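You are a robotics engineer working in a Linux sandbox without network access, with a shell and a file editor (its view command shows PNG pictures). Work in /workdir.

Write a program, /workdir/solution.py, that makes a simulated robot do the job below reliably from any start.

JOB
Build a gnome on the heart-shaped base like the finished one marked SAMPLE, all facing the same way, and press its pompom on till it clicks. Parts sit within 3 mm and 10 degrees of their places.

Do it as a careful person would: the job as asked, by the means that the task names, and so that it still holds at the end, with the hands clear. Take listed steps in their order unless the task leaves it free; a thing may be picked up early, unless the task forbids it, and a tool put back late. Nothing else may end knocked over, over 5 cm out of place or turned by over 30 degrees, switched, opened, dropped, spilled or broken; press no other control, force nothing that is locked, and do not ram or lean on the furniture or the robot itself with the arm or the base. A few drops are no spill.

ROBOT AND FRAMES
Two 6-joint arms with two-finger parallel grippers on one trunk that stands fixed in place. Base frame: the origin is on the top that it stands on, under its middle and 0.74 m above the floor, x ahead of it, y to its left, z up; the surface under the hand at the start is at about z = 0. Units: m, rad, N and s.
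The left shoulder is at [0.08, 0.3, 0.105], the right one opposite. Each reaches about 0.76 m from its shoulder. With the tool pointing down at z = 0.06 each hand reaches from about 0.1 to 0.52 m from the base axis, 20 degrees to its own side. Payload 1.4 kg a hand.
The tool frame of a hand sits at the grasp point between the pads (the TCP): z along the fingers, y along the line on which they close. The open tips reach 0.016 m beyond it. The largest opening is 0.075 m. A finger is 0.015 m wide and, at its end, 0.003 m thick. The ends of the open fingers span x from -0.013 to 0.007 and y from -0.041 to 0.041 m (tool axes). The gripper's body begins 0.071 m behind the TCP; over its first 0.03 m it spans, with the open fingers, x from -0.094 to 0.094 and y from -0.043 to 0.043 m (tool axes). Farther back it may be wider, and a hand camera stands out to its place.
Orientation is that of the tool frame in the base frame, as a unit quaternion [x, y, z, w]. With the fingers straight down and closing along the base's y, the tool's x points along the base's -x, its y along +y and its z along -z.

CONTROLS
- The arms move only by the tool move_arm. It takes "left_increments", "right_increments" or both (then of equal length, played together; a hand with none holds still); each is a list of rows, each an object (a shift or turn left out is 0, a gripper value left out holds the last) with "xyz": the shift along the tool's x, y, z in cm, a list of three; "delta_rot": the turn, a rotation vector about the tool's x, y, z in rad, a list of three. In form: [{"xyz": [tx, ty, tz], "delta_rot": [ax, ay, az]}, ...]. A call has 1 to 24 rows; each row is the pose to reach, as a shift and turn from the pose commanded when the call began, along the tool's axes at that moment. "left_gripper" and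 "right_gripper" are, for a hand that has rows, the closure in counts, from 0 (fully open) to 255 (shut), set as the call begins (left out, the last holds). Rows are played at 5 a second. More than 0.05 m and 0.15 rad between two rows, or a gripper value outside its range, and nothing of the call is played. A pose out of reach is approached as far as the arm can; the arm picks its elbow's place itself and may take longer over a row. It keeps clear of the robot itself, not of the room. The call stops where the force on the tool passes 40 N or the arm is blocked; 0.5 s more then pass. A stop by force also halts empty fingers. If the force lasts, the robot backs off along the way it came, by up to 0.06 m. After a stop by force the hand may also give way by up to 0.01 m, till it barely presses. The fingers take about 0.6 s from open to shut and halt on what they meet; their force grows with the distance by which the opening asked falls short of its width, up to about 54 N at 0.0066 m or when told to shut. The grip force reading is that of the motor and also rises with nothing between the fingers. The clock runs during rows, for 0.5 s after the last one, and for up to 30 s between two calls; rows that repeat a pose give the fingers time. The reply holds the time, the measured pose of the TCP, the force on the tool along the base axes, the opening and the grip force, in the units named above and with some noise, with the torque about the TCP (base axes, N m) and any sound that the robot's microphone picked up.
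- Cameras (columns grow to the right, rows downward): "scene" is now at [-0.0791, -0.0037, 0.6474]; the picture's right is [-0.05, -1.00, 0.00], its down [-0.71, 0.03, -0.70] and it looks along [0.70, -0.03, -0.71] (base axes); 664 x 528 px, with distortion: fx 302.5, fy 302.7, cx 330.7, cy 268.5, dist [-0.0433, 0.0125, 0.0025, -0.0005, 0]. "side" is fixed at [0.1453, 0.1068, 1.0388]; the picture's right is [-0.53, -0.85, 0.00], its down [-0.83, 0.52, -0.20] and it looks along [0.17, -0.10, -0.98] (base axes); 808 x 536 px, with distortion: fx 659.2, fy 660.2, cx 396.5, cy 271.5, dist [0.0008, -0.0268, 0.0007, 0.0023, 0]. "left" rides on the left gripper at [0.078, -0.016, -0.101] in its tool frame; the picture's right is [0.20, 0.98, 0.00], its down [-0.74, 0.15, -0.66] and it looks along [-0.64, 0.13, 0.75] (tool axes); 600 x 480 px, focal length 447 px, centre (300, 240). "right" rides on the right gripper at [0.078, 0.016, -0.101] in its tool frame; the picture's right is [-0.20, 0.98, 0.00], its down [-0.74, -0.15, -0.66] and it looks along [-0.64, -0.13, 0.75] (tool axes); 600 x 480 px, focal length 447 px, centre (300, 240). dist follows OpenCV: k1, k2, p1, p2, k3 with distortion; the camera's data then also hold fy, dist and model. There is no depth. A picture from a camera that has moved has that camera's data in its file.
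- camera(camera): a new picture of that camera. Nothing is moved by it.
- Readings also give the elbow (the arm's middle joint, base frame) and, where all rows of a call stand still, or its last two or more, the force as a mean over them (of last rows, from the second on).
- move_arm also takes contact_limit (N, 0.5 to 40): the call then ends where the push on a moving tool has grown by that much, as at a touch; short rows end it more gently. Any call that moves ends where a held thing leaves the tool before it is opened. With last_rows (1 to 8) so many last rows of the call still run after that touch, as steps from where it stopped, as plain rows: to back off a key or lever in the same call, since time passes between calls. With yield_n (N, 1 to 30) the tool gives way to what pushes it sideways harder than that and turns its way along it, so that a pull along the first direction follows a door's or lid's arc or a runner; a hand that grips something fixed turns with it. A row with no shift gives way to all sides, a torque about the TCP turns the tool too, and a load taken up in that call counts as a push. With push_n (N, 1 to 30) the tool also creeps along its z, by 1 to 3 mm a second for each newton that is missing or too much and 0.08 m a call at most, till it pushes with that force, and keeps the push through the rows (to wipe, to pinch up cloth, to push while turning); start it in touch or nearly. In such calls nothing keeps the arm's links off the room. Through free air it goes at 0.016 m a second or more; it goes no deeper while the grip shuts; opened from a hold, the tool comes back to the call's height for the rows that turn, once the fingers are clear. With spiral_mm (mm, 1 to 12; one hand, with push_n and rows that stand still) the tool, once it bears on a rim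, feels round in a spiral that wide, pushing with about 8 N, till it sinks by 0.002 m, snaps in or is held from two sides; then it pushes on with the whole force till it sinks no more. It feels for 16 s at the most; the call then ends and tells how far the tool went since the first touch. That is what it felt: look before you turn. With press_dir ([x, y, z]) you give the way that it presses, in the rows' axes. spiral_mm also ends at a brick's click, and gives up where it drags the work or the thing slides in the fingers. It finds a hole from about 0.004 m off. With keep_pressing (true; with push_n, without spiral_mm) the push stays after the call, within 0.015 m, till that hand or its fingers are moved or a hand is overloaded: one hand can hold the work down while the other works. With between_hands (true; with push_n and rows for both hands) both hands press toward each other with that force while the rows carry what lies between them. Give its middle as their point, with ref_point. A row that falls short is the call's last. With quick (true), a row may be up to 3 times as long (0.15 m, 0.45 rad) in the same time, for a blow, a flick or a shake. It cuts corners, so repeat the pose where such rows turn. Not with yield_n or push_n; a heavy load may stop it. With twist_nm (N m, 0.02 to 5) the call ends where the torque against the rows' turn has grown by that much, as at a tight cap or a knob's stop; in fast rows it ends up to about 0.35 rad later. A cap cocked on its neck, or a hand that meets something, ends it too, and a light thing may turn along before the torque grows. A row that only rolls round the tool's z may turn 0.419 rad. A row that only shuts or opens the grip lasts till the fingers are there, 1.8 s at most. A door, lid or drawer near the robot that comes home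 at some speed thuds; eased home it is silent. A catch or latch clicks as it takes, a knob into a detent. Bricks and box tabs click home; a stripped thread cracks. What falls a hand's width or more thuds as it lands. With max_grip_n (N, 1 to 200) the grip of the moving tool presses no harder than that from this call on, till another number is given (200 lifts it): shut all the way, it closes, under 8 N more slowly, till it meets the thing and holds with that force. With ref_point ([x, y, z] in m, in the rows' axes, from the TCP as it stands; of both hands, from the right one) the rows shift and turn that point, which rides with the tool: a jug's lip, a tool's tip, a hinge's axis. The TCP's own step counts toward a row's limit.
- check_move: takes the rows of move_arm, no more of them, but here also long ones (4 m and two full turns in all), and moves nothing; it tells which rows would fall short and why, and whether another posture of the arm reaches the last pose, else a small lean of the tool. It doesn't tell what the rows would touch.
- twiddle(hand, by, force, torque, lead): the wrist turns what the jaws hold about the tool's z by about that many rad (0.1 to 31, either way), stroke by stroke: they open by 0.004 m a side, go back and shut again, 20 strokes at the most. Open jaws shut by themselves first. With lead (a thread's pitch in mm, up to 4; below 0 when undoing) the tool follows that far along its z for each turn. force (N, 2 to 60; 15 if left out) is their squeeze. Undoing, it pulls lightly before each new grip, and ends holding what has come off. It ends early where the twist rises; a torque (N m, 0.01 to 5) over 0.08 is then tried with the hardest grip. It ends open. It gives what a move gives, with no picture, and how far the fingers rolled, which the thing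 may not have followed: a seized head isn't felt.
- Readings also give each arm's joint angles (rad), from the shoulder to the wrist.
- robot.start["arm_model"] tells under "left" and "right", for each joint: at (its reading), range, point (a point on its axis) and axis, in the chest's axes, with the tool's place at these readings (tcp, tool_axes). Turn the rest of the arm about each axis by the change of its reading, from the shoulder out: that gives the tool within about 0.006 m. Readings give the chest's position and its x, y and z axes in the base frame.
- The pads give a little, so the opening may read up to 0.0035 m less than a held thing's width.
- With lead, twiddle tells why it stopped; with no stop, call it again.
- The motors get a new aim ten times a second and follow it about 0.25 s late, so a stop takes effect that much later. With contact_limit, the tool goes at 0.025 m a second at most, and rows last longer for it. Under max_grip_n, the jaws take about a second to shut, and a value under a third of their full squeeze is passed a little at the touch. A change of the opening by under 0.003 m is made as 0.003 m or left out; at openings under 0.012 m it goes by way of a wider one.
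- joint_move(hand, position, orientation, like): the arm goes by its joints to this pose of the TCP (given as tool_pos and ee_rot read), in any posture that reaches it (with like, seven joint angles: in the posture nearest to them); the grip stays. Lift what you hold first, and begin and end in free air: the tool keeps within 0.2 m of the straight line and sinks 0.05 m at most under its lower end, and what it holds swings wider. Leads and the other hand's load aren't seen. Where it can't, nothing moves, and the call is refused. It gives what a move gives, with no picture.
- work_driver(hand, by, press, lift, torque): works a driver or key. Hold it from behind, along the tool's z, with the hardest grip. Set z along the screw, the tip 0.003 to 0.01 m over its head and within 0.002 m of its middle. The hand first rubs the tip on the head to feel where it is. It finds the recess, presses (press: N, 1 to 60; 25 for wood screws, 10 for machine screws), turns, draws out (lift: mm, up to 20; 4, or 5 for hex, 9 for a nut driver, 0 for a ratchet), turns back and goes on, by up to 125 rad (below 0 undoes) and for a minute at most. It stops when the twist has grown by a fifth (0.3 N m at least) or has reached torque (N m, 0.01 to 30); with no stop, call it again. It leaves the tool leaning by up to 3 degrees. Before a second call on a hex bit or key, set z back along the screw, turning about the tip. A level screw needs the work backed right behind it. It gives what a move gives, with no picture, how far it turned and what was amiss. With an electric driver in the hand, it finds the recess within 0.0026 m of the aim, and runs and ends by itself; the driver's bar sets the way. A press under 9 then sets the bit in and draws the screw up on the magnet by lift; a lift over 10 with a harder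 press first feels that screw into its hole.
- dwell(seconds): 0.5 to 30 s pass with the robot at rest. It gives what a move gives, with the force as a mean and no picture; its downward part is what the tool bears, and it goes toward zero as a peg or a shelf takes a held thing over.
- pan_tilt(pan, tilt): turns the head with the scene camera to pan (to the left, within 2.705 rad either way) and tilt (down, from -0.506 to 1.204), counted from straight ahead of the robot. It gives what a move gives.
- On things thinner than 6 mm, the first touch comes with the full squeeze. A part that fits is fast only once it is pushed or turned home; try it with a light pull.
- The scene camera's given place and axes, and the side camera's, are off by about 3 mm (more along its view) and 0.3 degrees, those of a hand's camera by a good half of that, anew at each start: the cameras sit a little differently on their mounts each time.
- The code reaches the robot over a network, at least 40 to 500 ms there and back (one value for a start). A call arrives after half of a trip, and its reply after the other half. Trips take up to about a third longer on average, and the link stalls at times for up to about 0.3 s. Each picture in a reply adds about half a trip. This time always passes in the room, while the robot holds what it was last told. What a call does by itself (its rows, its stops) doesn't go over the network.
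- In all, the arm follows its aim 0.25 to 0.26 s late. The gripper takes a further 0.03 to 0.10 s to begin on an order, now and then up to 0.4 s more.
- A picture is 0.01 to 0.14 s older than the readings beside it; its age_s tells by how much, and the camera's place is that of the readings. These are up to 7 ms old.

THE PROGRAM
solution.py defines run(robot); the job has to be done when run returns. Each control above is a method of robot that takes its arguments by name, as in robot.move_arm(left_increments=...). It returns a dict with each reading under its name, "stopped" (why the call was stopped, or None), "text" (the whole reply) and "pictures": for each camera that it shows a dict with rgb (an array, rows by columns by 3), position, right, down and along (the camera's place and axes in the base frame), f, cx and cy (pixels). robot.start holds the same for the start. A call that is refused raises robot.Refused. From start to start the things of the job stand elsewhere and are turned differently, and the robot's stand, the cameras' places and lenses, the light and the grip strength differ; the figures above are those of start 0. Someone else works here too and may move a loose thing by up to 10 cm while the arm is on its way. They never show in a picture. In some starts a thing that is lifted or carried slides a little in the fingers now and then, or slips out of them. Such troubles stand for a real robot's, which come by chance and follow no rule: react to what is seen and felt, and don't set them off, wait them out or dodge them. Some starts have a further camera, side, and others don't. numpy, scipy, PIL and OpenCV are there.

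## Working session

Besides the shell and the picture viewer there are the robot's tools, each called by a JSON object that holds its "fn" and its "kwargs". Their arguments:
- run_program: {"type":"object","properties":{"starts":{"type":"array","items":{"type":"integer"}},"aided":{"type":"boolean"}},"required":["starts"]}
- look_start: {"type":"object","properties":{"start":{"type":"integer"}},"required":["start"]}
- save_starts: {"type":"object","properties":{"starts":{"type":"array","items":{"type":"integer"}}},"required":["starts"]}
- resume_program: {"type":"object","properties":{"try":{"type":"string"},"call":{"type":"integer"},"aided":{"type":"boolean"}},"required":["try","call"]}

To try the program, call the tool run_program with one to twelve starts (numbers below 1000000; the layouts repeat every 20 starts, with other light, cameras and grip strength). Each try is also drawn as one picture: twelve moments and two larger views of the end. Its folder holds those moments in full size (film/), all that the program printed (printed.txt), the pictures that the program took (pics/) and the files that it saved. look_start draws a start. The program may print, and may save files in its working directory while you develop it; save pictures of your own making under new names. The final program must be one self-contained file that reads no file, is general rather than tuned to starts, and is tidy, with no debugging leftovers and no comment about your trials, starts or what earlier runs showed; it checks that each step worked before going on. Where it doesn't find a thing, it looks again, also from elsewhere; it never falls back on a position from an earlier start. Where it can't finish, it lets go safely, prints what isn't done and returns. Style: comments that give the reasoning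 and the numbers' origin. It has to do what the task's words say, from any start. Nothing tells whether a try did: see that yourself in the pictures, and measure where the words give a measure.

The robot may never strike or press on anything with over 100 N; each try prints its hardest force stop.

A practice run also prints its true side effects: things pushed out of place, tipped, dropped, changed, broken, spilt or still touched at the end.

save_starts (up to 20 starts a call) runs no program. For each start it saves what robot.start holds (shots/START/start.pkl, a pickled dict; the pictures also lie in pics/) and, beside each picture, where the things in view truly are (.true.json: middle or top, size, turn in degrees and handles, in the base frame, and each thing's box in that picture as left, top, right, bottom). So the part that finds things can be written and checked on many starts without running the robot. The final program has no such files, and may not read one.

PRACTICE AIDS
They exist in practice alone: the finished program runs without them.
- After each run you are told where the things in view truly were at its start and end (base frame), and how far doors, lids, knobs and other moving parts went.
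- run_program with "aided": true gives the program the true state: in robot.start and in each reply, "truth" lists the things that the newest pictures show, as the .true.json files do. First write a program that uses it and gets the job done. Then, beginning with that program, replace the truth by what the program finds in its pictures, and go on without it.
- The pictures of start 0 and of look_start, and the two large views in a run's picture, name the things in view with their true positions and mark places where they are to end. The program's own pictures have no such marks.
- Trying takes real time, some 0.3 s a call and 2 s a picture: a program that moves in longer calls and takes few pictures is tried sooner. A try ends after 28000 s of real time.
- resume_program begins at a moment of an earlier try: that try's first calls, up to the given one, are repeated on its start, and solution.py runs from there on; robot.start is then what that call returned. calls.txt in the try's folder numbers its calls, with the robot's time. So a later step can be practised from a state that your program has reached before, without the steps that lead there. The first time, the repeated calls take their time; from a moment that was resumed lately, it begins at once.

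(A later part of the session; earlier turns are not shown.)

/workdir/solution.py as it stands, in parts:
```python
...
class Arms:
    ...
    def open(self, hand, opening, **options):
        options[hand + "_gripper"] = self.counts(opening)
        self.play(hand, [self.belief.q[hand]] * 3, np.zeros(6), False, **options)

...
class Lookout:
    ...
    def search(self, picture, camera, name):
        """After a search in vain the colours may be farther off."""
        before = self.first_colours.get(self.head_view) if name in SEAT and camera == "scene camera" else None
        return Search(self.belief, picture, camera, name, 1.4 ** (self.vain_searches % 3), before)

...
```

View /tmp/c.png

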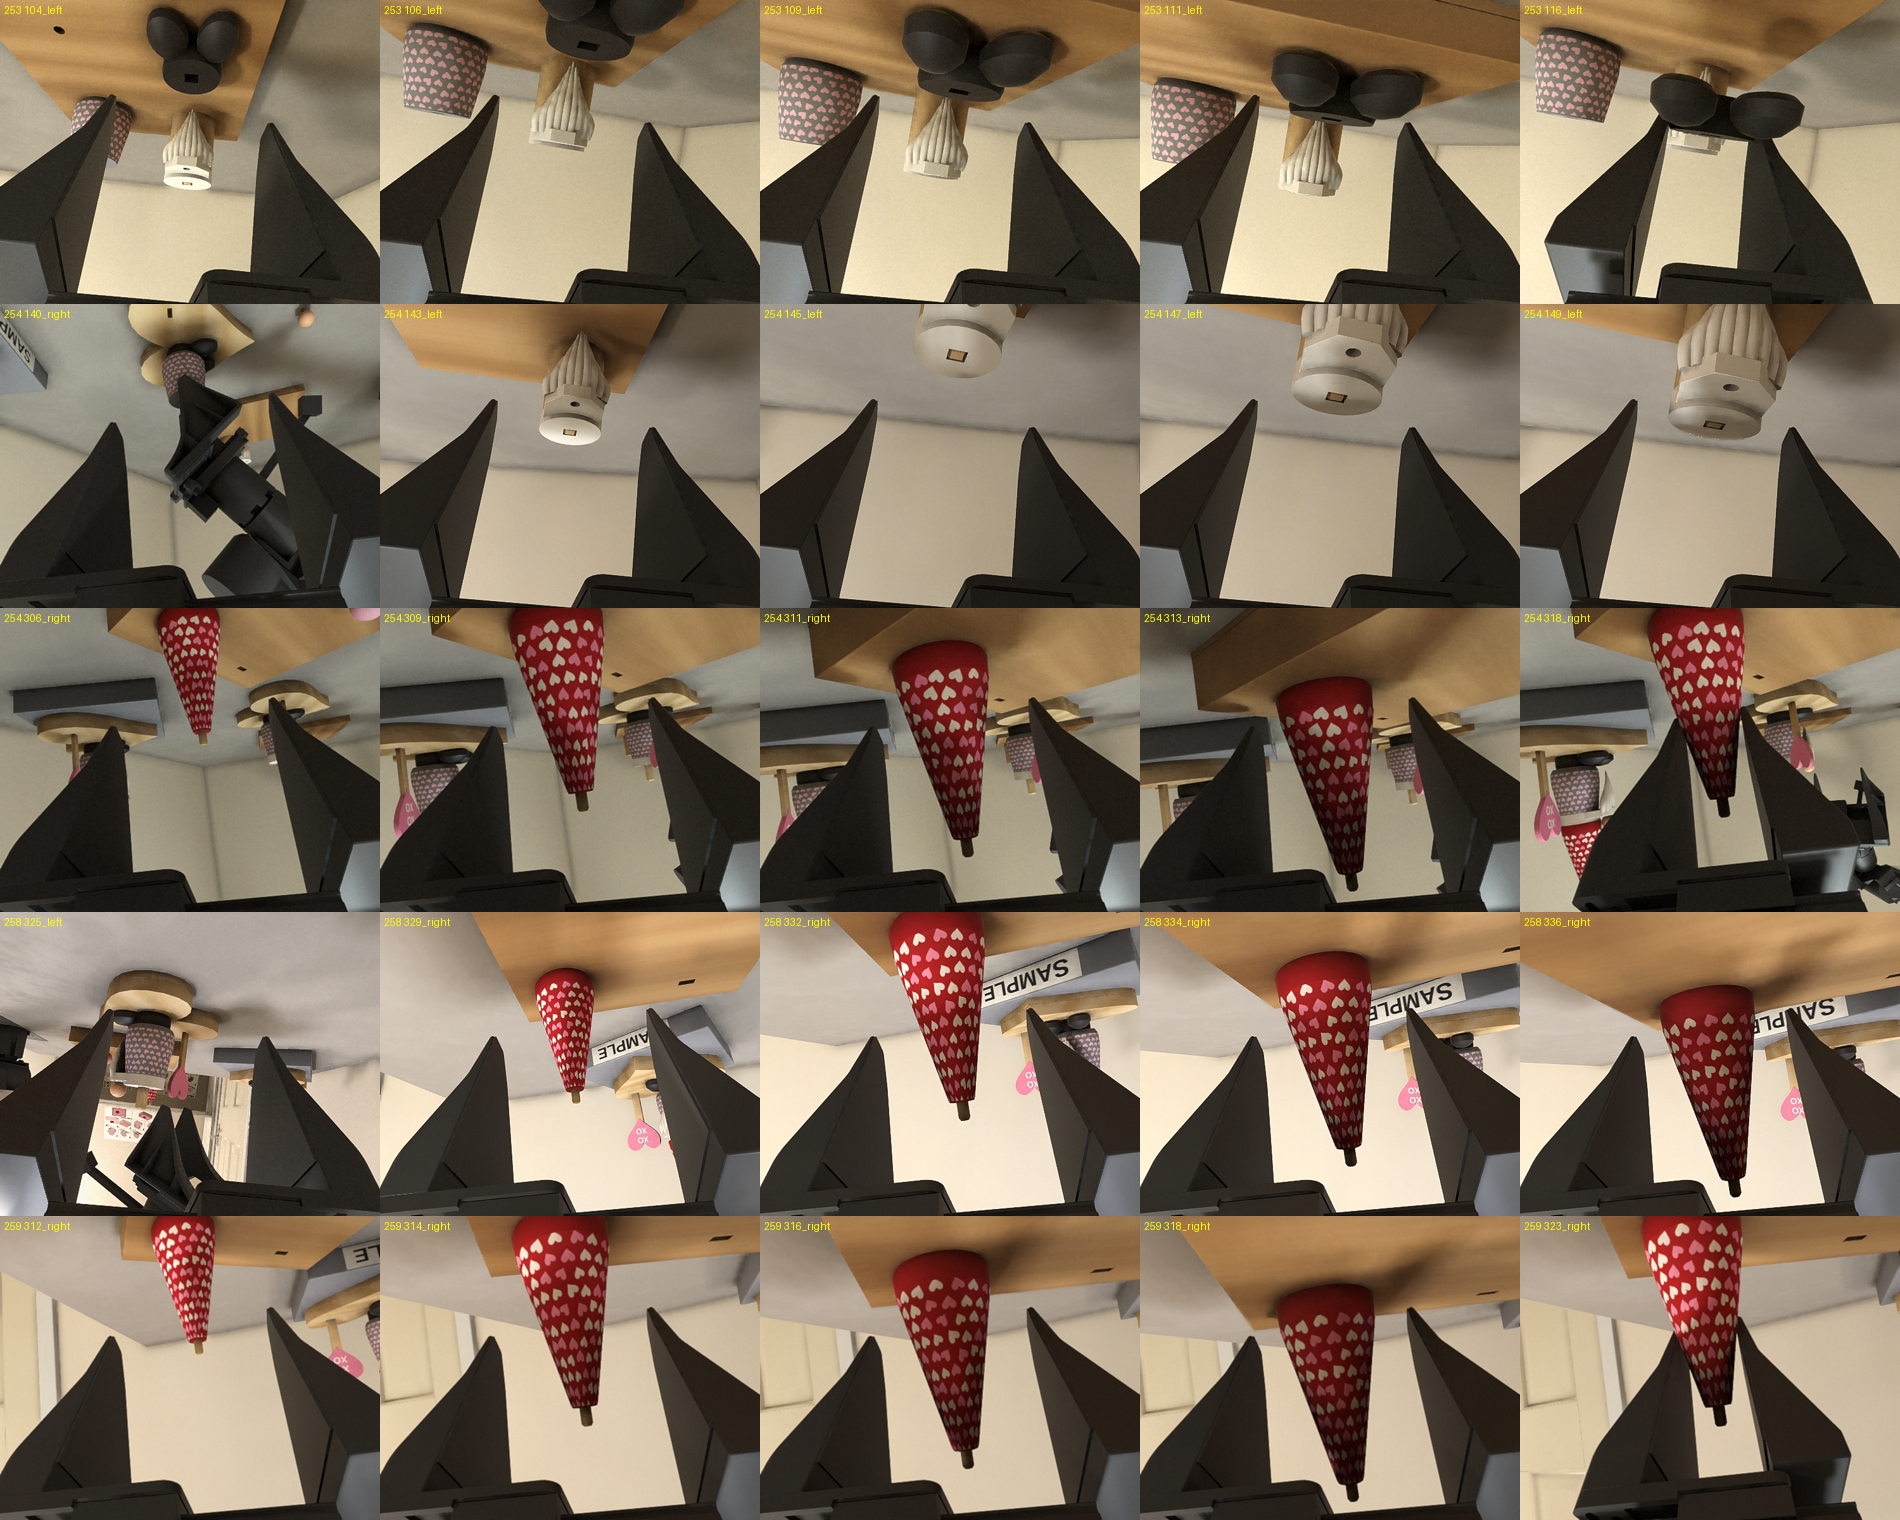

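```bash
cd /workdir && md5sum solution.py bak/final_074.py runs/074_start250/solution.py runs/074_start259/solution.py && head -14 solution.py && tail -15 solution.py && echo ---- && grep -n "^import\|^from" solution.py | wc -l && grep -nE "(^|[^.a-z_])open\(|np\.load|imread|imwrite|pickle|\"truth\"|time\.sleep" solution.py; echo "print calls: $(grep -c 'print(' solution.py)"; python3 - <<'E'
import ast,re,tokenize,io
s=open('solution.py').read(); t=ast.parse(s)
# names defined but never used
defs=[n.name for n in ast.walk(t) if isinstance(n,(ast.FunctionDef,ast.ClassDef))]
defs+=[x.id for n in t.body if isinstance(n,ast.Assign) for tg in n.targets for x in ast.walk(tg) if isinstance(x,ast.Name)]
defs+=[a.asname or a.name for n in t.body if isinstance(n,(ast.Import,ast.ImportFrom)) for a in n.names]
print('unused:',[d for d in set(defs) if len(re.findall(r'\b'+d+r'\b',s))<2 and not d.startswith('__')])
txt=[k.string for k in tokenize.generate_tokens(io.StringIO(s).readline) if k.type==tokenize.COMMENT or (k.type==tokenize.STRING and k.string.startswith('"""'))]
print([x[:130] for x in txt if re.search(r'\b(runs?|starts|tries|trials?|earlier|practice|tested|layouts?|todo|debug)\b',x,re.I)])
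E
```

```text
f9913d3b603968b2c89d655ea874d434  solution.py
f9913d3b603968b2c89d655ea874d434  bak/final_074.py
f9913d3b603968b2c89d655ea874d434  runs/074_start250/solution.py
f9913d3b603968b2c89d655ea874d434  runs/074_start259/solution.py
"""Builds the gnome on its heart-shaped base, like the sample, and presses its pompom on.

The arms' readings are off by millimetres and degrees, while the parts fit with under a millimetre of play.
So everything is done by sight: models of the parts are fitted to the edges in each picture, and one Kalman
filter learns from these fits both where the things are and how each arm errs. One hand carries a part
while the other hand's camera watches it from the side.

The base is first turned by its post to face as the sample does. Then come shoes, body, beard, nose, stake,
hat and pompom. Each grip and each fit is checked, and a stake or nose that sits askew is put straight.
A part that has been moved or has fallen is looked for, picked up as it lies and, if need be, passed
from hand to hand until it can be set.
"""

from collections import namedtuple
                self.arms.park(hand)


def run(robot):
    builder = Builder(robot)
    trouble = builder.build()
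    if trouble is None:
        print("The gnome is built and its pompom has clicked.")
        for name in sorted(UNTHREADED):
            if astray(builder.belief, name) > 2.7 * MM:
                print(f"Not done: the {name} sits askew, {astray(builder.belief, name) / MM:.1f} mm from its place.")
    else:
        builder.leave()
        missing = [name for name in SEAT if name not in builder.seated]
        print(f"Stopped because {trouble}. Not done: {', '.join(missing) or 'the last check'}.")
----
12
1635:    def open(self, hand, opening, **options):
print calls: 3
unused: []
['"""`before` are the colours of an earlier picture from the same place: what is unchanged counts less."""', '# In bright light red and then green run into their limit of 255. A ratio that is too low then tells nothing.', '"""Moves the arms through joint postures, and tells the belief what they read.\n\n    `goal` is the posture meant. `command` runs ah']
```

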